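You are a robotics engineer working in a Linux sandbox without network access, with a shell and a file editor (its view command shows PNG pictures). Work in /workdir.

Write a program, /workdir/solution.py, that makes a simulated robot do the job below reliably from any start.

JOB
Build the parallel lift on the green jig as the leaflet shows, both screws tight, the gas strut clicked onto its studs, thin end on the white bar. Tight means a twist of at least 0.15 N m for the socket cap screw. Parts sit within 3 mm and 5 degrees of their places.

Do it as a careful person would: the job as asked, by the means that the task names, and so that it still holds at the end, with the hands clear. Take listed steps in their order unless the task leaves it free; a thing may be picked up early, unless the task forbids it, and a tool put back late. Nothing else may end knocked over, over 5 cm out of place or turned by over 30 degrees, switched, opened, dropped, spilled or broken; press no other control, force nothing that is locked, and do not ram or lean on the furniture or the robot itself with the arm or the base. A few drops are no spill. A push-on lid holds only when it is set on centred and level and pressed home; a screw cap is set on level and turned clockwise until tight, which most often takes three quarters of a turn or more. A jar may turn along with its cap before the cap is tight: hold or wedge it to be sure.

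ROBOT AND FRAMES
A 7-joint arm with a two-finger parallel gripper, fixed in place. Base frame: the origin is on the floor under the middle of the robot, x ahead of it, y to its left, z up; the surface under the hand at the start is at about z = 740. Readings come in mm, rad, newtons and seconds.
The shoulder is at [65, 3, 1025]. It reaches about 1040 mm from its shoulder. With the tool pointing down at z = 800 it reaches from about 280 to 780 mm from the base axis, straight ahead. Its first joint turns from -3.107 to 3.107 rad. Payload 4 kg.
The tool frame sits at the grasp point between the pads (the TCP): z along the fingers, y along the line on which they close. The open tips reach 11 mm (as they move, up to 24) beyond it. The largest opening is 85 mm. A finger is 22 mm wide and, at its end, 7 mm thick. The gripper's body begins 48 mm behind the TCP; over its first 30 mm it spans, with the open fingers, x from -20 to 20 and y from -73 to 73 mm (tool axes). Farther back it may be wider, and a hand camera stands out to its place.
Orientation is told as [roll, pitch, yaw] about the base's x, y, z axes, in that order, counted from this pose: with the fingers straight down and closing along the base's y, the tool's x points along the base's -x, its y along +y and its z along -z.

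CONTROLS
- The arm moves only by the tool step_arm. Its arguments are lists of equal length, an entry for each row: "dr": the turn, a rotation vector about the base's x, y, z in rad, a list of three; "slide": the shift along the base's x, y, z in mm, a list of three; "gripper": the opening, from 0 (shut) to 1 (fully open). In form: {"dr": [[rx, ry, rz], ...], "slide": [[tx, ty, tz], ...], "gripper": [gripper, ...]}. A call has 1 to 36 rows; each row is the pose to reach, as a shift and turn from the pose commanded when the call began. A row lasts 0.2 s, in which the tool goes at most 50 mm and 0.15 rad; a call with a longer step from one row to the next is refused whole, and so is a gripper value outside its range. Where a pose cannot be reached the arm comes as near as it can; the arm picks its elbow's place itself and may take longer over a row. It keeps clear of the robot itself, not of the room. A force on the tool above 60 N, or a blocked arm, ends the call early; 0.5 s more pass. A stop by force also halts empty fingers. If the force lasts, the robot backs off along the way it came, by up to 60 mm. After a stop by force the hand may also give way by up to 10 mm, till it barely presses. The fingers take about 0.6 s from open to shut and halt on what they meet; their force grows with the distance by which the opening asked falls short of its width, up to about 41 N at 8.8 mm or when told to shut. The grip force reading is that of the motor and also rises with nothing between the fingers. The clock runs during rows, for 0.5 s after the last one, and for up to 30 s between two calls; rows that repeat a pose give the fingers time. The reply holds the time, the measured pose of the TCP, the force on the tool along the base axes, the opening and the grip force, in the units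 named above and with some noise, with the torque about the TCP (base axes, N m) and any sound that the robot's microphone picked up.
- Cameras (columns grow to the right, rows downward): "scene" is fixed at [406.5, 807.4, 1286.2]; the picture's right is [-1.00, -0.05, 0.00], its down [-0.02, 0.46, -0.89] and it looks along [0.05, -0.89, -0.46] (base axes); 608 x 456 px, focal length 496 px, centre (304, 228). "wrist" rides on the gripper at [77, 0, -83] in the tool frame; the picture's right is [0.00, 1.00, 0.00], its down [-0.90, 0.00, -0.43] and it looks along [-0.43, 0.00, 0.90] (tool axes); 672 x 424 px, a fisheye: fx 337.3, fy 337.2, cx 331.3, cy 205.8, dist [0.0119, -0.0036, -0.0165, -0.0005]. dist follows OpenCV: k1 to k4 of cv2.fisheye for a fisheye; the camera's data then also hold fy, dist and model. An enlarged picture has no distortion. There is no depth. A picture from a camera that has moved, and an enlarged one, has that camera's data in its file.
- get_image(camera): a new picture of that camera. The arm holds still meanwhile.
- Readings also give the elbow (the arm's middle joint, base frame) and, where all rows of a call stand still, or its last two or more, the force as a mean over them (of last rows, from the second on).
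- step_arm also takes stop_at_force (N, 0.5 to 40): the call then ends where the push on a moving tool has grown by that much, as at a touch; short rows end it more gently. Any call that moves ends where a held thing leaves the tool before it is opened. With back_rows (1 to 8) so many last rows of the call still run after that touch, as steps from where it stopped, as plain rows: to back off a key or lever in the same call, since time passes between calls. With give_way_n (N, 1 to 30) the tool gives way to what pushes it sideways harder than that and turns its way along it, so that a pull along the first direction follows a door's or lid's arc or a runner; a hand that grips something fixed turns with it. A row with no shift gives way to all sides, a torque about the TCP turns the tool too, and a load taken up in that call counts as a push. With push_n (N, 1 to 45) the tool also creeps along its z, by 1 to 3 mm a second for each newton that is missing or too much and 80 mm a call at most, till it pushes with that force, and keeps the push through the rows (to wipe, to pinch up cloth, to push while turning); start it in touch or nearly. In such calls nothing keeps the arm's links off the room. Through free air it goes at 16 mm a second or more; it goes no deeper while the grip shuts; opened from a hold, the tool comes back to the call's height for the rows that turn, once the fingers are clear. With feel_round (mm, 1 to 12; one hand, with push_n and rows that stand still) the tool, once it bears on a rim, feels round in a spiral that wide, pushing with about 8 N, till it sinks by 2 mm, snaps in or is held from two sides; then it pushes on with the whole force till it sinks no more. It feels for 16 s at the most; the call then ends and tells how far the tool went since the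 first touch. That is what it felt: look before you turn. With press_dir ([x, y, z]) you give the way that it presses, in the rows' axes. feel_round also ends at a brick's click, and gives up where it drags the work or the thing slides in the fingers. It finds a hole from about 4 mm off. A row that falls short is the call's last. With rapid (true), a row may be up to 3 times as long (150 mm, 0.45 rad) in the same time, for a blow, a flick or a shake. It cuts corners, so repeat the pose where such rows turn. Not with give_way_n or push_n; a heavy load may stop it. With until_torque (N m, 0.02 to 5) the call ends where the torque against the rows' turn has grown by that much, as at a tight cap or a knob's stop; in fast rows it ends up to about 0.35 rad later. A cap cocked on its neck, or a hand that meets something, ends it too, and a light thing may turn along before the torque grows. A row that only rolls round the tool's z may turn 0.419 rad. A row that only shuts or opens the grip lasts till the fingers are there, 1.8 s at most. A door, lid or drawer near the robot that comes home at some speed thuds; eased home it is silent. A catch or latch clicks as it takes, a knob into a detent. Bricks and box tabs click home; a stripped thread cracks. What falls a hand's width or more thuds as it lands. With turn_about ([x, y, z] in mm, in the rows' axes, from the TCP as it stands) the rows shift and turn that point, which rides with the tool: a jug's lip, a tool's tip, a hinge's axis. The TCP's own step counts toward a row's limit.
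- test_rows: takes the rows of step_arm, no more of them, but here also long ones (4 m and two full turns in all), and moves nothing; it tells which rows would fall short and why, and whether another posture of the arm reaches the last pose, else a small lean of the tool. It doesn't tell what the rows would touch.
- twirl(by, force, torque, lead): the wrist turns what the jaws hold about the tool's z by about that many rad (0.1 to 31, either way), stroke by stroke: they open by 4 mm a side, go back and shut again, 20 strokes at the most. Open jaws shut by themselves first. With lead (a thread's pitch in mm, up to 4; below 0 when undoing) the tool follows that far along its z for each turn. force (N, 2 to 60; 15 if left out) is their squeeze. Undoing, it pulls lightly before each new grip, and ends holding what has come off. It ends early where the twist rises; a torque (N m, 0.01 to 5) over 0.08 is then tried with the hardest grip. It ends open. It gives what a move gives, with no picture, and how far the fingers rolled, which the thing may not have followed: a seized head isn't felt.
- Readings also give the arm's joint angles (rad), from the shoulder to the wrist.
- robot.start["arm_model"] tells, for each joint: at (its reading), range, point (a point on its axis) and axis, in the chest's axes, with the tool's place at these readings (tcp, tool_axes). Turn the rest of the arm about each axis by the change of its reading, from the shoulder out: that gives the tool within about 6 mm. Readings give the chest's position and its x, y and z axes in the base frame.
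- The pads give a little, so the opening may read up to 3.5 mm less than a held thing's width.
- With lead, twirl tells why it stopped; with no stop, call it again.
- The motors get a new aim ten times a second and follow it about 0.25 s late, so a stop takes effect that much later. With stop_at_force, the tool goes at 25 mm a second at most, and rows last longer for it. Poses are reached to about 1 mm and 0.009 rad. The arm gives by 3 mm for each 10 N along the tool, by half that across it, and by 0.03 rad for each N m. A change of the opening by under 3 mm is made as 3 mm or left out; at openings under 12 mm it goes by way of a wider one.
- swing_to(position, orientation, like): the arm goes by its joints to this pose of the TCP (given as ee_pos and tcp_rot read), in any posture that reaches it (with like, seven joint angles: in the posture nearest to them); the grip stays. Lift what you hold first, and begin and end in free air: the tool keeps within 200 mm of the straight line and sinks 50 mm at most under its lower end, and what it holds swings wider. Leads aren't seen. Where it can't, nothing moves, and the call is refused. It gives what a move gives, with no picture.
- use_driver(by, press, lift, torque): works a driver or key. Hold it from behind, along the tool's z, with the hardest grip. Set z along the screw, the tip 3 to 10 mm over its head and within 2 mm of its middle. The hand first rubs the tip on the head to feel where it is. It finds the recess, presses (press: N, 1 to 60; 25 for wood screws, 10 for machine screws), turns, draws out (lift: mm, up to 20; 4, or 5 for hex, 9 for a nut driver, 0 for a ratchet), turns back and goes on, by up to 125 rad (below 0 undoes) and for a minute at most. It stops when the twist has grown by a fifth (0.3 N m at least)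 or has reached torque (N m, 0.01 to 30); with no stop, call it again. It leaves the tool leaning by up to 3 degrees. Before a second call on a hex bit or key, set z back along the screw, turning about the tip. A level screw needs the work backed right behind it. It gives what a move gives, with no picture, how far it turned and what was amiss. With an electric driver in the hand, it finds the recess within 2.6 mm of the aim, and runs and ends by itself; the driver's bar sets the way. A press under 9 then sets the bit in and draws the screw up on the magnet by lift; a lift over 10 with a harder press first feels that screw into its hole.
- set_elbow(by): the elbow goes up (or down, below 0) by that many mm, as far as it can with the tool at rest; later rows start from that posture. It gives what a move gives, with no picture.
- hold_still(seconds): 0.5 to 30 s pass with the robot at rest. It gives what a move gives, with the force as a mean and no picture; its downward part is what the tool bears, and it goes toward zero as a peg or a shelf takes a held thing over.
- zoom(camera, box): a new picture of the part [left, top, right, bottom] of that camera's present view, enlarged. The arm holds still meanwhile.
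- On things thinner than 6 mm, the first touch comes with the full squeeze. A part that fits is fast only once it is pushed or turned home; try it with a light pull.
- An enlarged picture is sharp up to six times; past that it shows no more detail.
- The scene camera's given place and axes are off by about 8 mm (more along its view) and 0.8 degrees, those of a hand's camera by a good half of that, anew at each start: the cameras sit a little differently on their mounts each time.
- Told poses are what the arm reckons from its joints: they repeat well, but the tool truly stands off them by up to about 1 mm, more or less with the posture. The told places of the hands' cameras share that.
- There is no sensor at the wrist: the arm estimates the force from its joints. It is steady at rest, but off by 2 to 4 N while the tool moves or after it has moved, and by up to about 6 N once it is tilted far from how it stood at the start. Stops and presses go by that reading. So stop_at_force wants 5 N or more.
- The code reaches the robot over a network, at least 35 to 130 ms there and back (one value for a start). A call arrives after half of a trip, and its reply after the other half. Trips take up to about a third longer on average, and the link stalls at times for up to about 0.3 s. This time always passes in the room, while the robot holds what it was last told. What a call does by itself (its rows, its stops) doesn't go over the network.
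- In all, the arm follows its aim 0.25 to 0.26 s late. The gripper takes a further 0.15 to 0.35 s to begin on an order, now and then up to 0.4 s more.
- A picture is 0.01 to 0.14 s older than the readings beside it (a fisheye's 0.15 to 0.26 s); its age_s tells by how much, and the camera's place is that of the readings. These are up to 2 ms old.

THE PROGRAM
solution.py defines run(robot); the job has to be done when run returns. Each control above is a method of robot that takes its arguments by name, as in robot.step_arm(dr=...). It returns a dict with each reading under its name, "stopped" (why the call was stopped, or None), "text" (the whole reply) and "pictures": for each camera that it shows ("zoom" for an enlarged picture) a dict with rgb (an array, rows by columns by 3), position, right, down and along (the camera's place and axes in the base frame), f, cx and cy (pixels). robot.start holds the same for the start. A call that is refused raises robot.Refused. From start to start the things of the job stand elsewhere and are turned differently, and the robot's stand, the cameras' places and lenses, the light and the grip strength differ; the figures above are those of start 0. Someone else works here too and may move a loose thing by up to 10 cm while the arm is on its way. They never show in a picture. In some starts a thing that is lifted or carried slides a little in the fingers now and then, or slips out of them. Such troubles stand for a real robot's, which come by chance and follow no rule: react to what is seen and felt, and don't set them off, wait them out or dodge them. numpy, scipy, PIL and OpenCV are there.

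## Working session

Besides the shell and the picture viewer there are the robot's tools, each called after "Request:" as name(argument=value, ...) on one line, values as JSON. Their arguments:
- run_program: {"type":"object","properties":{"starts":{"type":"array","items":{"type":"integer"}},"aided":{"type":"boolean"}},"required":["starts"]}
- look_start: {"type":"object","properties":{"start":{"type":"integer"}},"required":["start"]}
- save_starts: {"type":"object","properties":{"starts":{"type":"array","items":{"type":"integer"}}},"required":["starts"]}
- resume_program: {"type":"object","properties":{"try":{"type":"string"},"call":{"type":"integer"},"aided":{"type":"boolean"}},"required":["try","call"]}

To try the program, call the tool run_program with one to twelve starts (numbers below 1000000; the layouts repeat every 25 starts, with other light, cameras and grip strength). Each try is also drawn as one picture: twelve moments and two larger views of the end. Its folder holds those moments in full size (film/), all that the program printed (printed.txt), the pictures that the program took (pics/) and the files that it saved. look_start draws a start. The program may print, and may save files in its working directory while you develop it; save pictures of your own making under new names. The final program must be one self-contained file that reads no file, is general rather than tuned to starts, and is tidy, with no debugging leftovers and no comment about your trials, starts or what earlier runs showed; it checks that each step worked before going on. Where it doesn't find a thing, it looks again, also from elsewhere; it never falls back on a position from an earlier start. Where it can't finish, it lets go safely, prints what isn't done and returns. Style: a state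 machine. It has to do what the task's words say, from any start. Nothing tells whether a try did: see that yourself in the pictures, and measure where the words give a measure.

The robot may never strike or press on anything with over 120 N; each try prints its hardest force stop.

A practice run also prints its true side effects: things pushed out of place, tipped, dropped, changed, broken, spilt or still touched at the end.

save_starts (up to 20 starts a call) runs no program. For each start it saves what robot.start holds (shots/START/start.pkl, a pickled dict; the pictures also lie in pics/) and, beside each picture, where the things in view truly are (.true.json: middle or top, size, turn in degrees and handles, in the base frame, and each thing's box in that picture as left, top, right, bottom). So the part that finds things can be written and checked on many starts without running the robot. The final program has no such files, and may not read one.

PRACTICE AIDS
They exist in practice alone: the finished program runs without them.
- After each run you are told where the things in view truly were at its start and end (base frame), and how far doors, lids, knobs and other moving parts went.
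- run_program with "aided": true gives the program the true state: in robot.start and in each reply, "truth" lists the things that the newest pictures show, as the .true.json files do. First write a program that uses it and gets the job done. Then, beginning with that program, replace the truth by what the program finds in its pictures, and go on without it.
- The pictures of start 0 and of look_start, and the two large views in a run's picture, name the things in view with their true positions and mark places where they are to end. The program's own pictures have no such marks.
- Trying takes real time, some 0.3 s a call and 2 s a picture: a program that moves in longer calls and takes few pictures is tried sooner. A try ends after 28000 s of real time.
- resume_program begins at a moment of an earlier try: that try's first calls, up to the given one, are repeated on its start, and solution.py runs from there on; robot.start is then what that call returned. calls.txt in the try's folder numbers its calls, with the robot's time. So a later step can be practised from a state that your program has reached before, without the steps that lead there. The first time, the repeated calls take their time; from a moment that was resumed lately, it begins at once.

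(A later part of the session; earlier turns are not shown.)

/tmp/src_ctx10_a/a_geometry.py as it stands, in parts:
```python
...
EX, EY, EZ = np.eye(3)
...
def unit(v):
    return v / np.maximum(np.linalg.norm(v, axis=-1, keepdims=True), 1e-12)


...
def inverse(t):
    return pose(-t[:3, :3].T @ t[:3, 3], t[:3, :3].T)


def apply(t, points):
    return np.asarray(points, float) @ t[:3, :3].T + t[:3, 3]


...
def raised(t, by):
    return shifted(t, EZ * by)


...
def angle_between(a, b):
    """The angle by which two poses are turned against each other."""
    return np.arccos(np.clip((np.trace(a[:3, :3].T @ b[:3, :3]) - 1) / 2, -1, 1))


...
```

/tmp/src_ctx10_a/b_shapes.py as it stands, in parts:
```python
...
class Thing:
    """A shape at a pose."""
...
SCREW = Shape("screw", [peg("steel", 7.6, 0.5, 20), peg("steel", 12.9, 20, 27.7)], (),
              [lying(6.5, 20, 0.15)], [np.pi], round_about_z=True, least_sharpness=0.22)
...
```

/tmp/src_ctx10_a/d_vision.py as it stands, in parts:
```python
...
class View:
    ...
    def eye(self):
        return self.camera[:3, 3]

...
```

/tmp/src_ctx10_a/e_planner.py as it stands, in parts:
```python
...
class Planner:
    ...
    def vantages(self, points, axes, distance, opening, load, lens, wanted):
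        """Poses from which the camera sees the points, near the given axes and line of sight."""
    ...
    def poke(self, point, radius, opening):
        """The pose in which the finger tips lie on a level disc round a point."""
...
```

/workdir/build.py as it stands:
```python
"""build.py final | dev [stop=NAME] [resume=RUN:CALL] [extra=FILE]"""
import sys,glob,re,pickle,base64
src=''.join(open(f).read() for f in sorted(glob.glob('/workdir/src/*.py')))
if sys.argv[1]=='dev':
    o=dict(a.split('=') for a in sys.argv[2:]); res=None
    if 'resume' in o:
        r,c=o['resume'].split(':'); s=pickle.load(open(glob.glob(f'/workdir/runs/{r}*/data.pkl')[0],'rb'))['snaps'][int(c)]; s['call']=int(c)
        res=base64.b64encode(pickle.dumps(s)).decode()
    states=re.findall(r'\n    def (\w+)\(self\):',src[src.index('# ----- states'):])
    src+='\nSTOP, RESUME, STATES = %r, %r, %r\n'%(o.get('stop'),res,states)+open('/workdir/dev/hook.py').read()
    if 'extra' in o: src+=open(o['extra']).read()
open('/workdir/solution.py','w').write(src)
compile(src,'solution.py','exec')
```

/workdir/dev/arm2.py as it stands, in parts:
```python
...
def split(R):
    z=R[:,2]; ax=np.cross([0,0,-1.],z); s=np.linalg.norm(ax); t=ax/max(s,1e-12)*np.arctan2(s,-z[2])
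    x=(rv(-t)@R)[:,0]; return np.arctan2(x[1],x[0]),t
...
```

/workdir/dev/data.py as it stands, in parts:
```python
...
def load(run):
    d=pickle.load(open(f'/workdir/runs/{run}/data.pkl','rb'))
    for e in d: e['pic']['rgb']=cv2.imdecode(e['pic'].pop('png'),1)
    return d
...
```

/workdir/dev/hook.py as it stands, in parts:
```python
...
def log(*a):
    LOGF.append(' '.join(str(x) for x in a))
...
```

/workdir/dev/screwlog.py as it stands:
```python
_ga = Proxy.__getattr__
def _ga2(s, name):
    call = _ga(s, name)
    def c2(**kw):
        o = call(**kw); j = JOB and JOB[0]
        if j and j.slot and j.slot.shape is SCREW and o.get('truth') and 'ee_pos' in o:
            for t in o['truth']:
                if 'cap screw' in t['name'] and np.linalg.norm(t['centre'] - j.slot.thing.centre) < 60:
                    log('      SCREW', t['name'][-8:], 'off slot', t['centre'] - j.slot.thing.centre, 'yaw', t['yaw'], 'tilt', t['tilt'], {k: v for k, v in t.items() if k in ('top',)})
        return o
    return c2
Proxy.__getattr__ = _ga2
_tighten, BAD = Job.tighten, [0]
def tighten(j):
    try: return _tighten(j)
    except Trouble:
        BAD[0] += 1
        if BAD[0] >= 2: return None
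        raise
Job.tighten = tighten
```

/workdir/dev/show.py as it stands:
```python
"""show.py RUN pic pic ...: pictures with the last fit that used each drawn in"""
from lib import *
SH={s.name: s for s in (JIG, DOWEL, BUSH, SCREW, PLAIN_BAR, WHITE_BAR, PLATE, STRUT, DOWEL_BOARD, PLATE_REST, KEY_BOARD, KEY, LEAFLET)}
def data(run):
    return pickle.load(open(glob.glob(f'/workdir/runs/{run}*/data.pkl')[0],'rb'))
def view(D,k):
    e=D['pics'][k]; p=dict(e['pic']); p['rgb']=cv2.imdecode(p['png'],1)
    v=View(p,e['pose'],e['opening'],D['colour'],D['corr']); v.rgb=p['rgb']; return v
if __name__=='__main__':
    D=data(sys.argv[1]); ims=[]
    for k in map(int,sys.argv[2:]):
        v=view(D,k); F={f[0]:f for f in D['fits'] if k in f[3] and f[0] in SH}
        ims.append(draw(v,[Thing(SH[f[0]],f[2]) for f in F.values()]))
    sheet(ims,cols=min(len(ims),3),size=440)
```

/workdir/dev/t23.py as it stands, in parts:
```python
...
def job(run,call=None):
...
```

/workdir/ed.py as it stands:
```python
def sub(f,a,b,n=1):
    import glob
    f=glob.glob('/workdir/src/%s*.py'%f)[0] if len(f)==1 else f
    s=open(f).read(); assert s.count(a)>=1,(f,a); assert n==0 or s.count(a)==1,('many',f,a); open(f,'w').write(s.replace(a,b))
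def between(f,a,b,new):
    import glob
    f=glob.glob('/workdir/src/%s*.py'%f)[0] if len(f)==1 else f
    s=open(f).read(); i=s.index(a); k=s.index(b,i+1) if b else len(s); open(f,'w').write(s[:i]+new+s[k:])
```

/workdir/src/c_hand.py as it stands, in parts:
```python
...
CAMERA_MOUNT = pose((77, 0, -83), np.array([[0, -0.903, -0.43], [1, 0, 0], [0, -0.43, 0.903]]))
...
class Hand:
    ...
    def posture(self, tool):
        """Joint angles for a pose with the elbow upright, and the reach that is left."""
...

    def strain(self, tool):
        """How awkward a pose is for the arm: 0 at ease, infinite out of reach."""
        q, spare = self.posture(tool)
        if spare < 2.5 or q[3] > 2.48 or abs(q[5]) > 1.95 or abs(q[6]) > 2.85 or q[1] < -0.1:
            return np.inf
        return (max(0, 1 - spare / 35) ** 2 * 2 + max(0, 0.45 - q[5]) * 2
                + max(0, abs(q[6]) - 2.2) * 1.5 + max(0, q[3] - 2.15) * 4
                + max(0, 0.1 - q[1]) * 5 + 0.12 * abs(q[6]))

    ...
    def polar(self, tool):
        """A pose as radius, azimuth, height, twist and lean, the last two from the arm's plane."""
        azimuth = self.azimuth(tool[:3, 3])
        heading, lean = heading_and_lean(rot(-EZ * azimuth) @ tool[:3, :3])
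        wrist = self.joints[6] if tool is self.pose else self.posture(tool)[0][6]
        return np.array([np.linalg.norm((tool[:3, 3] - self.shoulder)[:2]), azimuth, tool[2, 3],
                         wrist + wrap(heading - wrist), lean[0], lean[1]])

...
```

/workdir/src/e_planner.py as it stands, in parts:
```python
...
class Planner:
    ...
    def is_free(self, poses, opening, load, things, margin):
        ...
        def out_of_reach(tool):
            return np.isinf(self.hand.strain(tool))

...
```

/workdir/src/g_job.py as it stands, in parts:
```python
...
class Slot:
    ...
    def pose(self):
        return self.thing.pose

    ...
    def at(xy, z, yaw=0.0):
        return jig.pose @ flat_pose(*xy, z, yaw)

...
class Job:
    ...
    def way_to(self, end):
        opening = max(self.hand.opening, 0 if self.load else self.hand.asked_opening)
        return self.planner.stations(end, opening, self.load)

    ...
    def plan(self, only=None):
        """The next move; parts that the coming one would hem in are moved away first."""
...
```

```bash
cd /workdir/dev && python - <<'EOF'
import pickle
s=pickle.load(open('/workdir/shots/4/start.pkl','rb')); print(s['arm_model']['range'])
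EOF
cat > t46.py <<'EOF'
"""offline: the whole chain of ways for both screws"""
from t23 import *
import time
def put(h,T,w): h.pose=T; h.joints=h.posture(T)[0]; h.opening=h.asked_opening=w
def chain(j):
    h=j.hand; out=[]
    for _ in range(3):
        m=j.plan()
        if not m: return 'NONE'
        if m.final: break
        m.thing.pose=m.target.at; out.append(m.grasp.use)
    j.move=m; T=m.source.at@m.grasp.tool; U=m.target.at@m.grasp.tool
    out.append('%.1f+%.1f+%.1f p %.2f l %.2f h %.1f q %s'%(m.grasp.cost,m.source.cost,m.target.cost,np.arccos(-T[2,2]),np.arccos(-U[2,2]),m.target.at[2,3]-j.slot.pose[2,3],h.posture(U)[0][3:].round(1)))
    j.planner.things.remove(m.thing); j.load=Thing(SCREW,inverse(m.grasp.tool)); put(h,raised(T,16),12.8)
    pts=apply(j.slot.host.pose,j.slot.ring.points); V=None
    for k,tool in enumerate(itertools.islice(j.planner.vantages(pts,U[:3,:3],190,12.8,j.load,j.eye.lens,-EZ),12)):
        if j.way_to(tool): V=tool; break
    if V is None: return out+['NO VANTAGE']
    ray=unit(apply(V,CAMERA_MOUNT[:3,3])-pts.mean(0))
    out.append('look k%d turn %.2f ray %.2f'%(k,angle_between(V,U),ray[2])); put(h,V,12.8)
    above=raised(U,24-(m.target.at[2,3]-j.slot.pose[2,3])); st=j.way_to(above)
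    if not st: return out+['NO WAY IN']
    out.append('st %d'%len(st))
    j.load=None; put(h,raised(U,20),27); j.planner.things.append(j.slot.thing); j.slot.filled=True
    tool=j.planner.poke(apply(j.slot.pose,EZ*29),0,26); h.asked_opening=40
    if not j.way_to(raised(tool,14)): out.append('NO WAY OUT')
    return out
for r in sys.argv[1:]:
    D=data(r)
    for c,s in sorted(D['snaps'].items()):
        nd=[k for k,x in enumerate(s['slots']) if not x['done']]
        if not nd or nd[0] not in (12,13) or s['slots'][nd[0]]['filled'] or s['slots'][nd[0]].get('picks',0): continue
        j,_=job(r,c); t=time.time()
        print(r[4:],j.slot.name[-1],'r%.0f'%j.hand.polar(j.slot.pose)[0],*np.atleast_1d(chain(j)),'%.0fs'%(time.time()-t),flush=True)
EOF
cd /workdir; python - <<'EOF'
from ed import *
sub('c','''                + max(0, 0.1 - q[1]) * 5 + 0.12 * abs(q[6]))''','''                + max(0, abs(q[5]) - 1.6) * 6 + max(0, 0.1 - q[1]) * 5 + 0.12 * abs(q[6]))''')
EOF
ls runs | grep -E "^0(33|37|38|39|4[0-5])" | tr '\n' ' '; cd dev; (python t46.py 045_start20 045_start21 045_start22 037_start34 037_start35 037_start38 037_start39 037_start44 037_start25 > /tmp/c1.txt 2>&1 &); python t46.py 038_start53 038_start61 038_start65 038_start63 038_start42 038_start27 043_start64 043_start81 043_start83 043_start85 > /tmp/c2.txt 2>&1; sleep 20; cat /tmp/c1.txt /tmp/c2.txt
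```

```text
[[-3.05433, 3.05433], [-2.19911, 2.19911], [-3.05433, 3.05433], [0.03491, 2.53073], [-3.05433, 3.05433], [-2.04204, 2.04204], [-3.05433, 3.05433]]
033_start13 033_start14 033_start15 033_start16 033_start17 033_start18 037_start25 037_start34 037_start35 037_start38 037_start39 037_start44 038_start27 038_start42 038_start53 038_start61 038_start63 038_start65 039_start40 039_start52 039_start67 039_start88 040_start40 040_start88 041_start37 042_start54 042_start56 042_start58 042_start60 043_start64 043_start81 043_start83 043_start85 044_start20 044_start21 044_start22 044_start23 044_start24 045_start20 045_start21 045_start22 start20 1 r524 0.4+0.4+4.6 p 0.12 l 1.30 h 5.5 q [ 1.6  1.2  1.4 -2.8] look k0 turn 0.00 ray 0.71 st 3 4s
start21 1 r529 0.0+0.0+4.2 p 0.00 l 1.42 h 5.5 q [ 1.4  1.2  1.6 -2.7] look k0 turn 0.00 ray 0.64 st 3 5s
start21 2 r480 0.4+0.2+5.0 p 0.12 l 1.30 h 5.5 q [ 1.3  0.9  1.7 -2.6] look k0 turn 0.00 ray 0.72 st 3 2s
start22 1 r528 0.0+0.7+4.2 p 0.00 l 1.42 h 5.5 q [ 1.4  1.2  1.6 -2.7] look k0 turn 0.00 ray 0.64 st 3 5s
start22 2 r479 0.9+2.8+4.7 p 0.19 l 1.30 h 5.5 q [ 1.5 -1.   1.5  2.8] look k0 turn 0.00 ray 0.72 st 3 4s
start34 1 r586 0.0+0.2+4.4 p 0.00 l 1.42 h 5.5 q [ 1.   1.2  1.7 -2.5] look k0 turn 0.00 ray 0.64 st 3 5s
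start34 2 r512 0.9+1.8+5.1 p 0.19 l 1.30 h 5.5 q [ 1.2 -1.   1.7  2.5] look k0 turn 0.00 ray 0.72 st 3 4s
start35 1 r579 0.0+0.2+4.0 p 0.00 l 1.42 h 5.5 q [ 1.2  1.2  1.6 -2.6] look k0 turn 0.00 ray 0.64 st 3 5s
start35 2 r527 0.4+0.4+5.5 p 0.12 l 1.30 h 5.5 q [ 1.   1.   1.8 -2.5] look k0 turn 0.00 ray 0.72 st 3 4s
start38 1 r524 0.4+0.3+4.6 p 0.12 l 1.30 h 5.5 q [ 1.6  1.2  1.4 -2.7] look k0 turn 0.00 ray 0.71 st 3 5s
start38 2 r398 0.0+3.2+5.4 p 0.00 l 1.42 h 5.5 q [ 1.5 -0.8  1.7  2.8] look k0 turn 0.00 ray 0.63 st 3 4s
start39 1 r677 0.0+0.2+3.4 p 0.00 l 1.42 h 5.5 q [ 0.8  1.3  1.6 -2.3] look k0 turn 0.00 ray 0.64 st 3 4s
start39 2 r622 0.9+0.4+5.1 p 0.19 l 1.30 h 5.5 q [ 0.6  1.1  1.8 -2.3] look k0 turn 0.00 ray 0.71 st 3 4s
start44 1 r636 place 0.0+0.4+4.1 p 0.00 l 1.42 h 5.5 q [ 0.8  1.3  1.7 -2.3] look k0 turn 0.00 ray 0.64 st 3 11s
start44 2 r562 shift 0.4+0.4+4.8 p 0.12 l 1.30 h 5.5 q [ 1.7 -1.5  1.3  2.8] look k0 turn 0.00 ray 0.71 st 3 6s
start25 1 r578 0.0+0.0+4.4 p 0.00 l 1.42 h 5.5 q [ 1.6  1.5  1.5 -2.8] look k0 turn 0.00 ray 0.63 st 3 5s
start25 2 r594 0.4+0.4+3.9 p 0.12 l 1.30 h 5.5 q [ 1.1  1.1  1.6 -2.5] look k0 turn 0.00 ray 0.72 st 3 3s
start53 1 r628 0.0+1.9+3.7 p 0.00 l 1.42 h 5.5 q [ 1.   1.3  1.6 -2.4] look k0 turn 0.00 ray 0.64 st 3 4s
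start53 2 r575 0.4+1.8+4.6 p 0.12 l 1.30 h 5.5 q [ 1.6 -1.4  1.4  2.7] look k0 turn 0.00 ray 0.72 st 3 4s
start61 1 r599 0.0+0.6+3.8 p 0.00 l 1.42 h 5.5 q [ 1.2  1.3  1.6 -2.6] look k0 turn 0.00 ray 0.64 st 3 5s
start61 2 r653 0.4+1.5+3.7 p 0.12 l 1.30 h 5.5 q [ 1.   1.3  1.5 -2.4] look k0 turn 0.00 ray 0.71 st 3 2s
start65 1 r585 0.0+0.2+4.4 p 0.00 l 1.42 h 5.5 q [ 1.   1.2  1.7 -2.5] look k0 turn 0.00 ray 0.64 st 3 5s
start65 2 r512 place 0.9+0.9+4.7 p 0.19 l 1.30 h 5.5 q [ 1.6 -1.2  1.4  2.8] look k0 turn 0.00 ray 0.71 st 3 7s
start63 1 r523 0.4+0.3+4.6 p 0.12 l 1.30 h 5.5 q [ 1.6  1.2  1.4 -2.8] look k0 turn 0.00 ray 0.71 st 3 5s
start63 2 r398 0.0+3.2+5.4 p 0.00 l 1.42 h 5.5 q [ 1.4 -0.8  1.7  2.8] look k0 turn 0.00 ray 0.63 st 3 4s
start42 1 r528 0.0+0.1+4.2 p 0.00 l 1.42 h 5.5 q [ 1.4  1.2  1.6 -2.7] look k0 turn 0.00 ray 0.64 st 3 5s
start42 2 r480 0.4+0.3+5.0 p 0.12 l 1.30 h 5.5 q [ 1.3  0.9  1.7 -2.6] look k0 turn 0.00 ray 0.72 st 3 3s
start27 1 r573 0.0+0.3+4.2 p 0.00 l 1.42 h 5.5 q [ 1.5  1.4  1.5 -2.7] look k0 turn 0.00 ray 0.63 st 3 4s
start27 2 r567 shift 0.4+0.4+4.2 p 0.12 l 1.30 h 5.5 q [ 1.3 -1.2  1.5  2.6] look k0 turn 0.00 ray 0.71 st 3 6s
start64 1 r678 0.0+0.2+3.4 p 0.00 l 1.42 h 5.5 q [ 0.7  1.3  1.6 -2.3] look k0 turn 0.00 ray 0.64 st 3 4s
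start64 2 r623 0.9+0.6+5.1 p 0.19 l 1.30 h 5.5 q [ 0.6  1.1  1.8 -2.3] look k0 turn 0.00 ray 0.71 st 3 4s
start81 1 r624 0.0+0.2+3.9 p 0.00 l 1.42 h 5.5 q [ 1.3  1.4  1.5 -2.6] look k0 turn 0.00 ray 0.63 st 3 5s
start81 2 r613 place 0.4+0.2+4.0 p 0.12 l 1.30 h 5.5 q [ 1.2 -1.2  1.5  2.5] look k0 turn 0.00 ray 0.72 st 3 6s
start83 1 r674 0.0+1.0+3.3 p 0.00 l 1.42 h 5.5 q [ 0.9  1.4  1.6 -2.4] look k0 turn 0.00 ray 0.64 st 3 4s
start83 2 r639 place 0.4+0.2+4.0 p 0.12 l 1.30 h 5.5 q [ 1.3 -1.3  1.4  2.5] look k0 turn 0.00 ray 0.72 st 3 6s
start85 1 r577 0.0+0.2+3.9 p 0.00 l 1.42 h 5.5 q [ 1.2  1.2  1.6 -2.6] look k0 turn 0.00 ray 0.64 st 3 5s
start85 2 r526 0.4+0.4+5.4 p 0.12 l 1.30 h 5.5 q [ 1.   1.   1.7 -2.5] look k0 turn 0.00 ray 0.72 st 3 4s
```

```bash
cd /workdir && python - <<'EOF'
from ed import *
sub('c','''    def strain(self, tool):
        """How awkward a pose is for the arm: 0 at ease, infinite out of reach."""
        q, spare = self.posture(tool)
        if spare < 2.5 or q[3] > 2.48 or abs(q[5]) > 1.95 or abs(q[6]) > 2.85 or q[1] < -0.1:
            return np.inf
''','''    def strain(self, tool, slack=0.0):
        """How awkward a pose is for the arm: 0 at ease, infinite out of reach.

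        The slack lets the wrist go that much nearer to its stops.
        """
        q, spare = self.posture(tool)
        if spare < 2.5 or q[3] > 2.48 or q[1] < -0.1 or max(abs(q[5:]) - [1.95, 2.85]) > slack:
            return np.inf
''')
sub('e','''            return np.isinf(self.hand.strain(tool))''','''            return np.isinf(self.hand.strain(tool, slack=0.08))''')
EOF
cd dev && python t46.py 045_start20 037_start38 && cd .. && python build.py dev extra=dev/screwlog.py && sed -i 's/if BAD\[0\] >= 2/if BAD[0] >= 9/' dev/screwlog.py && python build.py dev extra=dev/screwlog.py
```

```text
start20 1 r524 0.4+0.4+4.6 p 0.12 l 1.30 h 5.5 q [ 1.6  1.2  1.4 -2.8] look k0 turn 0.00 ray 0.71 st 3 5s
start38 1 r524 0.4+0.3+4.6 p 0.12 l 1.30 h 5.5 q [ 1.6  1.2  1.4 -2.7] look k0 turn 0.00 ray 0.71 st 3 5s
start38 2 r398 0.0+3.2+5.4 p 0.00 l 1.42 h 5.5 q [ 1.5 -0.8  1.7  2.8] look k0 turn 0.00 ray 0.63 st 3 4s
```

Request:
run_program(starts=[45,46,47,113,89,69], aided=true)

```text
start 45: the program ran to its end; ended at 1401 s after 808 calls; force stops 0; side effects: none; picture: runs/053_start45/film.png
truly, at the start (base frame, mm): ground pivot dowel middle [335.0, 485.0, 769.0], turned -92.0 degrees; flanged bush middle [272.0, 492.0, 753.0], turned -129.0 degrees; ground pivot dowel middle [334.0, 435.0, 769.0], turned -92.0 degrees; flanged bush middle [581.0, 296.0, 753.0], turned -119.0 degrees; ground pivot dowel middle [333.0, 385.0, 769.0], turned -92.0 degrees; flanged bush middle [265.0, 594.0, 753.0], turned 71.0 degrees; ground pivot dowel middle [331.0, 336.0, 769.0], turned -92.0 degrees; flanged bush middle [371.0, 595.0, 753.0], turned -152.0 degrees; plain lift bar middle [321.0, 75.0, 750.0], turned 112.0 degrees; studded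 lift bar middle [503.0, 438.0, 760.0], turned -88.0 degrees; lift side plate middle [412.0, -220.0, 760.0], turned 4.0 degrees; lift side plate middle [484.0, -216.0, 760.0], turned 4.0 degrees; socket cap screw middle [667.0, -174.0, 745.0], turned 21.0 degrees; socket cap screw middle [435.0, -88.0, 745.0], turned -99.0 degrees; short gas strut middle [751.0, -213.0, 749.0], turned -55.0 degrees; pin and bush board middle [361.0, 410.0, 747.0], turned -92.0 degrees
truly, at the end (base frame, mm): ground pivot dowel middle [488.0, 224.0, 773.0], turned -137.0 degrees; ground pivot dowel middle [412.0, -25.0, 773.0], turned -160.0 degrees; ground pivot dowel middle [502.0, -24.0, 773.0], turned -137.0 degrees; ground pivot dowel middle [578.0, 224.0, 773.0], turned -117.0 degrees; plain lift bar middle [450.0, 100.0, 770.0], turned -107.0 degrees; studded lift bar middle [540.0, 100.0, 780.0], turned -107.0 degrees; lift side plate middle [533.0, 224.0, 790.0], turned 90.0 degrees; lift side plate middle [457.0, -24.0, 790.0], turned 91.0 degrees; socket cap screw middle [533.0, 224.0, 788.0], turned 113.0 degrees; socket cap screw middle [457.0, -24.0, 788.0], turned -80.0 degrees; short gas strut middle [518.0, 105.0, 800.0], turned -90.0 degrees; lift leaflet middle [788.0, 159.0, 873.0], turned -100.0 degrees; side plate rest middle [448.0, -218.0, 748.0], turned -86.0 degrees; pin and bush board middle [362.0, 409.0, 747.0], turned -91.0 degrees
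The lift is built.
VERDICT ['bush 1 off [-3. -1. -0.] yaw 0 tilt 0']

start 46: the program ran to its end; ended at 1348 s after 804 calls; force stops 0; side effects: none; picture: runs/053_start46/film.png
truly, at the start (base frame, mm): ground pivot dowel middle [386.0, 393.0, 769.0], turned -93.0 degrees; flanged bush middle [434.0, 152.0, 753.0], turned 91.0 degrees; ground pivot dowel middle [384.0, 343.0, 769.0], turned -93.0 degrees; flanged bush middle [504.0, 174.0, 753.0], turned 58.0 degrees; ground pivot dowel middle [381.0, 293.0, 769.0], turned -93.0 degrees; flanged bush middle [344.0, 305.0, 753.0], turned -4.0 degrees; ground pivot dowel middle [379.0, 243.0, 769.0], turned -93.0 degrees; flanged bush middle [309.0, 218.0, 753.0], turned -39.0 degrees; plain lift bar middle [352.0, -63.0, 750.0], turned -89.0 degrees; studded lift bar middle [626.0, 319.0, 760.0], turned -110.0 degrees; lift side plate middle [483.0, -389.0, 760.0], turned 4.0 degrees; lift side plate middle [555.0, -384.0, 760.0], turned 4.0 degrees; socket cap screw middle [640.0, -285.0, 745.0], turned 91.0 degrees; socket cap screw middle [405.0, -234.0, 745.0], turned -114.0 degrees; short gas strut middle [727.0, -414.0, 749.0], turned -50.0 degrees; pin and bush board middle [411.0, 317.0, 747.0], turned -93.0 degrees
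truly, at the end (base frame, mm): ground pivot dowel middle [552.0, -175.0, 773.0], turned -160.0 degrees; ground pivot dowel middle [628.0, 74.0, 773.0], turned -138.0 degrees; ground pivot dowel middle [538.0, 74.0, 773.0], turned -138.0 degrees; ground pivot dowel middle [462.0, -175.0, 773.0], turned -160.0 degrees; plain lift bar middle [500.0, -51.0, 770.0], turned 73.0 degrees; studded lift bar middle [590.0, -50.0, 780.0], turned -107.0 degrees; lift side plate middle [583.0, 74.0, 790.0], turned 90.0 degrees; lift side plate middle [507.0, -175.0, 790.0], turned 90.0 degrees; socket cap screw middle [583.0, 74.0, 788.0], turned 86.0 degrees; socket cap screw middle [507.0, -174.0, 788.0], turned 36.0 degrees; short gas strut middle [568.0, -45.0, 800.0], turned -90.0 degrees; lift leaflet middle [843.0, -53.0, 873.0], turned -87.0 degrees; t-handle hex key middle [389.0, -431.0, 795.0], turned -96.0 degrees
The lift is built.
VERDICT all in place

start 47: the program ran to its end; ended at 1659 s after 905 calls; force stops 1, the hardest at 60 N; side effects: none; picture: runs/053_start47/film.png
truly, at the start (base frame, mm): ground pivot dowel middle [387.0, 370.0, 769.0], turned -90.0 degrees; flanged bush middle [627.0, 195.0, 753.0], turned -91.0 degrees; ground pivot dowel middle [387.0, 320.0, 769.0], turned -90.0 degrees; flanged bush middle [473.0, 150.0, 753.0], turned -44.0 degrees; ground pivot dowel middle [387.0, 270.0, 769.0], turned -90.0 degrees; flanged bush middle [397.0, 133.0, 753.0], turned -119.0 degrees; ground pivot dowel middle [387.0, 220.0, 769.0], turned -90.0 degrees; flanged bush middle [329.0, 258.0, 753.0], turned 122.0 degrees; plain lift bar middle [378.0, -63.0, 750.0], turned -89.0 degrees; studded lift bar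 middle [628.0, 360.0, 760.0], turned -117.0 degrees; lift side plate middle [480.0, -374.0, 760.0], turned 0.0 degrees; lift side plate middle [552.0, -374.0, 760.0], turned 0.0 degrees; socket cap screw middle [623.0, -404.0, 745.0], turned -47.0 degrees; socket cap screw middle [447.0, -240.0, 745.0], turned -93.0 degrees; short gas strut middle [755.0, -344.0, 749.0], turned -45.0 degrees; side plate rest middle [516.0, -374.0, 748.0], turned -90.0 degrees
truly, at the end (base frame, mm): ground pivot dowel middle [538.0, 74.0, 773.0], turned -135.0 degrees; ground pivot dowel middle [628.0, 74.0, 773.0], turned -135.0 degrees; ground pivot dowel middle [552.0, -175.0, 773.0], turned -169.0 degrees; ground pivot dowel middle [462.0, -175.0, 773.0], turned -157.0 degrees; plain lift bar middle [499.0, -50.0, 770.0], turned 73.0 degrees; studded lift bar middle [590.0, -50.0, 780.0], turned -107.0 degrees; lift side plate middle [583.0, 74.0, 790.0], turned 90.0 degrees; lift side plate middle [507.0, -175.0, 790.0], turned 90.0 degrees; socket cap screw middle [583.0, 74.0, 788.0], turned 2.0 degrees; socket cap screw middle [507.0, -174.0, 788.0], turned 41.0 degrees; short gas strut middle [568.0, -45.0, 800.0], turned -90.0 degrees; lift leaflet middle [847.0, -27.0, 873.0], turned -81.0 degrees; side plate rest middle [516.0, -374.0, 748.0], turned -90.0 degrees
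insert: the arm did not get where it was sent (stopped in row 6: the held thing left the tool; the commanded pose is now the measured one)
inspect: the dowel is not where it was seen
inspect: the dowel is not where it was seen
The lift is built.
VERDICT all in place

start 113: the program ran to its end; ended at 1407 s after 808 calls; force stops 0; side effects: none; picture: runs/053_start113/film.png
truly, at the start (base frame, mm): ground pivot dowel middle [314.0, 517.0, 769.0], turned -90.0 degrees; flanged bush middle [355.0, 635.0, 753.0], turned 121.0 degrees; ground pivot dowel middle [314.0, 467.0, 769.0], turned -90.0 degrees; flanged bush middle [694.0, 388.0, 753.0], turned -30.0 degrees; ground pivot dowel middle [315.0, 417.0, 769.0], turned -90.0 degrees; flanged bush middle [429.0, 559.0, 753.0], turned 102.0 degrees; ground pivot dowel middle [315.0, 367.0, 769.0], turned -90.0 degrees; flanged bush middle [587.0, 358.0, 753.0], turned 124.0 degrees; plain lift bar middle [323.0, 134.0, 750.0], turned -103.0 degrees; studded lift bar middle [475.0, 425.0, 760.0], turned -90.0 degrees; lift side plate middle [411.0, -205.0, 760.0], turned 5.0 degrees; lift side plate middle [483.0, -199.0, 760.0], turned 5.0 degrees; socket cap screw middle [600.0, -113.0, 745.0], turned -165.0 degrees; socket cap screw middle [272.0, -186.0, 745.0], turned 142.0 degrees; short gas strut middle [671.0, -266.0, 749.0], turned -106.0 degrees; pin and bush board middle [343.0, 442.0, 747.0], turned -90.0 degrees
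truly, at the end (base frame, mm): ground pivot dowel middle [578.0, 224.0, 773.0], turned -135.0 degrees; ground pivot dowel middle [488.0, 224.0, 773.0], turned -135.0 degrees; ground pivot dowel middle [502.0, -24.0, 773.0], turned -157.0 degrees; ground pivot dowel middle [412.0, -24.0, 773.0], turned -135.0 degrees; plain lift bar middle [451.0, 100.0, 770.0], turned -107.0 degrees; studded lift bar middle [540.0, 100.0, 780.0], turned -107.0 degrees; lift side plate middle [533.0, 224.0, 790.0], turned 90.0 degrees; lift side plate middle [458.0, -25.0, 790.0], turned 91.0 degrees; socket cap screw middle [533.0, 224.0, 788.0], turned 145.0 degrees; socket cap screw middle [457.0, -24.0, 788.0], turned -85.0 degrees; short gas strut middle [518.0, 105.0, 800.0], turned -90.0 degrees; lift leaflet middle [775.0, 104.0, 873.0], turned -102.0 degrees; side plate rest middle [448.0, -202.0, 748.0], turned -85.0 degrees; t-handle hex key middle [331.0, -275.0, 795.0], turned -90.0 degrees
The lift is built.
VERDICT all in place

start 89: the program ran to its end; ended at 1468 s after 874 calls; force stops 0; side effects: none; picture: runs/053_start89/film.png
truly, at the start (base frame, mm): ground pivot dowel middle [497.0, 376.0, 769.0], turned -85.0 degrees; flanged bush middle [553.0, 381.0, 756.0], turned -85.0 degrees; ground pivot dowel middle [502.0, 327.0, 769.0], turned -85.0 degrees; flanged bush middle [630.0, 174.0, 753.0], turned 14.0 degrees; ground pivot dowel middle [506.0, 277.0, 769.0], turned -85.0 degrees; flanged bush middle [503.0, 150.0, 753.0], turned 97.0 degrees; ground pivot dowel middle [511.0, 227.0, 769.0], turned -85.0 degrees; flanged bush middle [791.0, 291.0, 753.0], turned 47.0 degrees; plain lift bar middle [511.0, -46.0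, 750.0], turned 92.0 degrees; studded lift bar middle [682.0, 349.0, 760.0], turned -85.0 degrees; lift side plate middle [623.0, -333.0, 760.0], turned -5.0 degrees; lift side plate middle [695.0, -338.0, 760.0], turned -5.0 degrees; socket cap screw middle [455.0, -235.0, 745.0], turned -109.0 degrees; socket cap screw middle [461.0, -358.0, 745.0], turned 175.0 degrees; short gas strut middle [869.0, -294.0, 749.0], turned 32.0 degrees; pin and bush board middle [532.0, 304.0, 747.0], turned -85.0 degrees
truly, at the end (base frame, mm): ground pivot dowel middle [778.0, 75.0, 773.0], turned -128.0 degrees; ground pivot dowel middle [702.0, -174.0, 773.0], turned -152.0 degrees; ground pivot dowel middle [612.0, -174.0, 773.0], turned -128.0 degrees; ground pivot dowel middle [688.0, 74.0, 773.0], turned -106.0 degrees; plain lift bar middle [650.0, -50.0, 770.0], turned -107.0 degrees; studded lift bar middle [740.0, -50.0, 780.0], turned -107.0 degrees; lift side plate middle [733.0, 74.0, 790.0], turned 91.0 degrees; lift side plate middle [657.0, -175.0, 790.0], turned 90.0 degrees; socket cap screw middle [733.0, 74.0, 788.0], turned 118.0 degrees; socket cap screw middle [657.0, -174.0, 788.0], turned 77.0 degrees; short gas strut middle [718.0, -45.0, 800.0], turned -90.0 degrees; t-handle hex key middle [538.0, -419.0, 795.0], turned -91.0 degrees; screw and key board middle [539.0, -369.0, 751.0], turned -91.0 degrees
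The lift is built.
VERDICT all in place

start 69: the program ran to its end; ended at 1936 s after 1070 calls; force stops 0; side effects: none; picture: runs/053_start69/film.png
truly, at the start (base frame, mm): ground pivot dowel middle [487.0, 420.0, 769.0], turned -90.0 degrees; flanged bush middle [644.0, 349.0, 753.0], turned 41.0 degrees; ground pivot dowel middle [487.0, 370.0, 769.0], turned -90.0 degrees; flanged bush middle [659.0, 538.0, 753.0], turned -26.0 degrees; ground pivot dowel middle [487.0, 320.0, 769.0], turned -90.0 degrees; flanged bush middle [566.0, 564.0, 753.0], turned -117.0 degrees; ground pivot dowel middle [487.0, 270.0, 769.0], turned -90.0 degrees; flanged bush middle [416.0, 380.0, 753.0], turned -147.0 degrees; plain lift bar middle [469.0, 17.0, 750.0], turned -88.0 degrees; studded lift bar middle [618.0, 205.0, 760.0], turned 3.0 degrees; lift side plate middle [571.0, -285.0, 760.0], turned -1.0 degrees; lift side plate middle [643.0, -287.0, 760.0], turned -1.0 degrees; socket cap screw middle [483.0, -171.0, 745.0], turned -77.0 degrees; socket cap screw middle [428.0, -378.0, 745.0], turned 150.0 degrees; short gas strut middle [729.0, -284.0, 749.0], turned -63.0 degrees; pin and bush board middle [515.0, 345.0, 747.0], turned -90.0 degrees
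truly, at the end (base frame, mm): ground pivot dowel middle [728.0, 125.0, 773.0], turned -135.0 degrees; ground pivot dowel middle [638.0, 125.0, 773.0], turned -113.0 degrees; ground pivot dowel middle [652.0, -124.0, 773.0], turned -158.0 degrees; ground pivot dowel middle [562.0, -124.0, 773.0], turned -135.0 degrees; plain lift bar middle [599.0, 0.0, 770.0], turned -107.0 degrees; studded lift bar middle [689.0, 0.0, 780.0], turned -107.0 degrees; lift side plate middle [683.0, 125.0, 790.0], turned 90.0 degrees; lift side plate middle [607.0, -124.0, 790.0], turned 90.0 degrees; socket cap screw middle [683.0, 124.0, 788.0], turned 85.0 degrees; socket cap screw middle [607.0, -124.0, 788.0], turned 174.0 degrees; short gas strut middle [668.0, 5.0, 800.0], turned -90.0 degrees; side plate rest middle [607.0, -286.0, 748.0], turned -91.0 degrees
aim: the arm did not get where it was sent (stopped in row 19: the held thing left the tool; the commanded pose is now the measured one)
take: the fingers did not get the screw
aim: the arm did not get where it was sent (stopped in row 1: the held thing left the tool; the commanded pose is now the measured one)
aim: the arm did not get where it was sent (stopped in row 4: the held thing left the tool; the commanded pose is now the measured one)
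The lift is built.
VERDICT all in place
```

```bash
cd /workdir; grep VERDICT runs/053_start45/log.txt | head -12; grep -n "^== .* bush 1" runs/053_start45/log.txt; echo; grep -n "stopped\|^!!" runs/053_start47/log.txt | grep -v TEXT | cut -c1-250; echo;  grep -n "^!!" runs/053_start69/log.txt | cut -c1-200
```

```text
VERDICT dowel 1 [-0.99 -0.44 -0.58] yaw 0 tilt 1
VERDICT dowel 2 [-1.07 -0.47 -0.58] yaw 0 tilt 0
VERDICT dowel 3 [-1.27  0.18 -0.58] yaw 0 tilt 1
VERDICT dowel 4 [-1.32 -0.55 -0.58] yaw 0 tilt 1
VERDICT plain bar [-1.06 -0.13 -0.08] yaw -0 tilt 0
VERDICT white bar [-1.06 -0.13  0.32] yaw -0 tilt 0
VERDICT bush 1 [-2.53 -1.09 -0.08] yaw 0 tilt 0
VERDICT bush 2 [-0.97 -0.43 -0.08] yaw 0 tilt 0
VERDICT bush 3 [-2.37  0.25 -0.08] yaw 0 tilt 0
VERDICT bush 4 [-2.48 -0.23 -0.08] yaw 0 tilt 0
VERDICT plate 1 [-1.05 -0.46  0.42] yaw 0 tilt 0
VERDICT plate 2 [-1.34  0.32  0.42] yaw 1 tilt 0
622:== inspect bush 1 after call 342
628:== take bush 1 after call 344
640:== aim bush 1 after call 351
647:== insert bush 1 after call 354
690:== leave_in_place bush 1 after call 375
694:== choose bush 1 after call 377
696:== press_home bush 1 after call 377
726:== choose bush 1 after call 404

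290:   #161 step_arm n10  pos [ 551.8 -175.1  832.6] F [-0.4  1.3  0.2] w 0.0 j2 -0.14 stopped in row 6: the held thing left the tool; the commanded pose is now the measured one 
293:!! insert Trouble('the arm did not get where it was sent (stopped in row 6: the held thing left the tool; the commanded pose is now the measured one)')
355:!! inspect Trouble('the dowel is not where it was seen')
415:!! inspect Trouble('the dowel is not where it was seen')
912:   #478 step_arm n1  pos [628.1  74.2 809.9] F [-2.3  1.9  1.1] w 13.9 j2 -0.02 stopped in row 1: the force on the tool passed its limit at 60 N (the readings are from after the stop); the commanded pose is now the measured one 
1007:   #534 step_arm n1  pos [537.6  73.4 808.6] F [-1.8 -0.6  2.4] w 21.4 j2 -0.03 stopped in row 1: the held thing left the tool; the commanded pose is now the measured one 

951:!! aim Trouble('the arm did not get where it was sent (stopped in row 19: the held thing left the tool; the commanded pose is now the measured one)')
1535:!! take Trouble('the fingers did not get the screw')
1797:!! aim Trouble('the arm did not get where it was sent (stopped in row 1: the held thing left the tool; the commanded pose is now the measured one)')
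1889:!! aim Trouble('the arm did not get where it was sent (stopped in row 4: the held thing left the tool; the commanded pose is now the measured one)')
```

```bash
cd /workdir && cat > dev/t47.py <<'EOF'
"""screw insertions: pecks, truth at release"""
import sys,re,glob
for f in sorted(sum([glob.glob(f'/workdir/runs/{r}*/log.txt') for r in sys.argv[1:]],[])):
    L=open(f).read().split('\n== ')
    for k,b in enumerate(L):
        if b.startswith('insert screw'):
            n=len(re.findall(r'#\d+ step',b)); s=re.findall(r'SCREW.*off slot (\[.*?\]).*tilt (\S+)',b); h=re.findall(r'in tool (\[.*?\])',b)
            F=[float(re.findall(r'-?[\d.]+',x)[2]) for x in re.findall(r' F (\[.*?\])',b)]
            nx=L[k+1]; s2=re.findall(r'SCREW.*off slot (\[.*?\]).*tilt (\S+)',nx)
            print(f.split('/')[3][4:],b[7:14],'calls',n,'Fmax %.0f'%max(F,default=0),'first',s[:1],'last',s[-1:],'hand',h[-1:], nx[:8],s2[-1:], re.findall(r'SLIDE (\S+)',L[k-1]))
EOF
python dev/t47.py 053 | tr -s ' '
```

```text
start113 screw 1 calls 12 Fmax 16 first [('[-1.01 -0.07 23.73]', '2')] last [('[-1.01 -0.07 7.73]', '0')] hand ['[-0.97 0.37 0.08]'] leave_in [('[-1.01 -0.07 7.73]', '0')] ['0.0']
start113 screw 2 calls 35 Fmax 18 first [('[ 1.06 -0.49 23.73]', '1')] last [('[-0.94 0.51 7.73]', '0')] hand ['[-0.25 -0.17 0.36]'] leave_in [('[-0.94 0.51 7.73]', '0')] ['0.0']
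start45 screw 1 calls 11 Fmax 18 first [('[-1.08 -0.43 23.32]', '1')] last [('[-1.08 -0.43 7.32]', '0')] hand ['[-0.96 0.84 0.75]'] leave_in [('[-1.08 -0.43 7.32]', '0')] ['0.0']
start45 screw 2 calls 15 Fmax 14 first [('[-1.07 -0.83 22.32]', '2')] last [('[-1.07 0.17 7.32]', '0')] hand ['[-1.29 -0.38 1.25]'] leave_in [('[-1.07 0.17 7.32]', '0')] ['0.0']
start46 screw 1 calls 12 Fmax 17 first [('[ 0. 0.19 23.55]', '1')] last [('[0. 0.19 7.55]', '0')] hand ['[-0.72 0.16 0.01]'] leave_in [('[0. 0.19 7.55]', '0')] ['0.0']
start46 screw 2 calls 12 Fmax 18 first [('[ 0.72 -0.12 23.55]', '1')] last [('[-0.28 0.88 7.55]', '0')] hand ['[-0.3 -0.02 0.35]'] leave_in [('[-0.28 0.88 7.55]', '0')] ['0.0']
start47 screw 1 calls 12 Fmax 16 first [('[-0.59 0.35 22.97]', '6')] last [('[ 1.41 -2.65 8.97]', '19')] hand ['[0.05 0.53 4.73]'] leave_in [('[ 1.41 -2.65 8.97]', '19')] ['0.0']
start47 screw 2 calls 16 Fmax 15 first [('[-1.68 -0.03 23.97]', '1')] last [('[0.32 0.97 7.97]', '0')] hand ['[-0.46 0.57 -1.02]'] leave_in [('[0.32 0.97 7.97]', '0')] ['0.0']
start69 screw 1 calls 13 Fmax 14 first [('[ 1.36 0.25 23.81]', '1')] last [('[ 0.36 -0.75 7.81]', '0')] hand ['[-0.77 -0.06 1.12]'] leave_in [('[ 0.36 -0.75 7.81]', '0')] ['0.0']
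start69 screw 2 calls 12 Fmax 15 first [('[-1.67 0.86 23.81]', '1')] last [('[ 0.33 -0.14 7.81]', '0')] hand ['[-0.87 -0.21 0.66]'] leave_in [('[ 0.33 -0.14 7.81]', '0')] ['0.0']
start89 screw 1 calls 15 Fmax 12 first [('[-0.87 -1.21 24.63]', '6')] last [('[ 0.13 -0.21 7.63]', '0')] hand ['[0.64 0.03 1.2 ]'] leave_in [('[ 0.13 -0.21 7.63]', '0')] ['0.0']
start89 screw 2 calls 13 Fmax 14 first [('[ 0.09 0.4 23.63]', '1')] last [('[0.09 0.4 7.63]', '0')] hand ['[-0.63 0.03 0.11]'] leave_in [('[0.09 0.4 7.63]', '0')] ['0.0']
```

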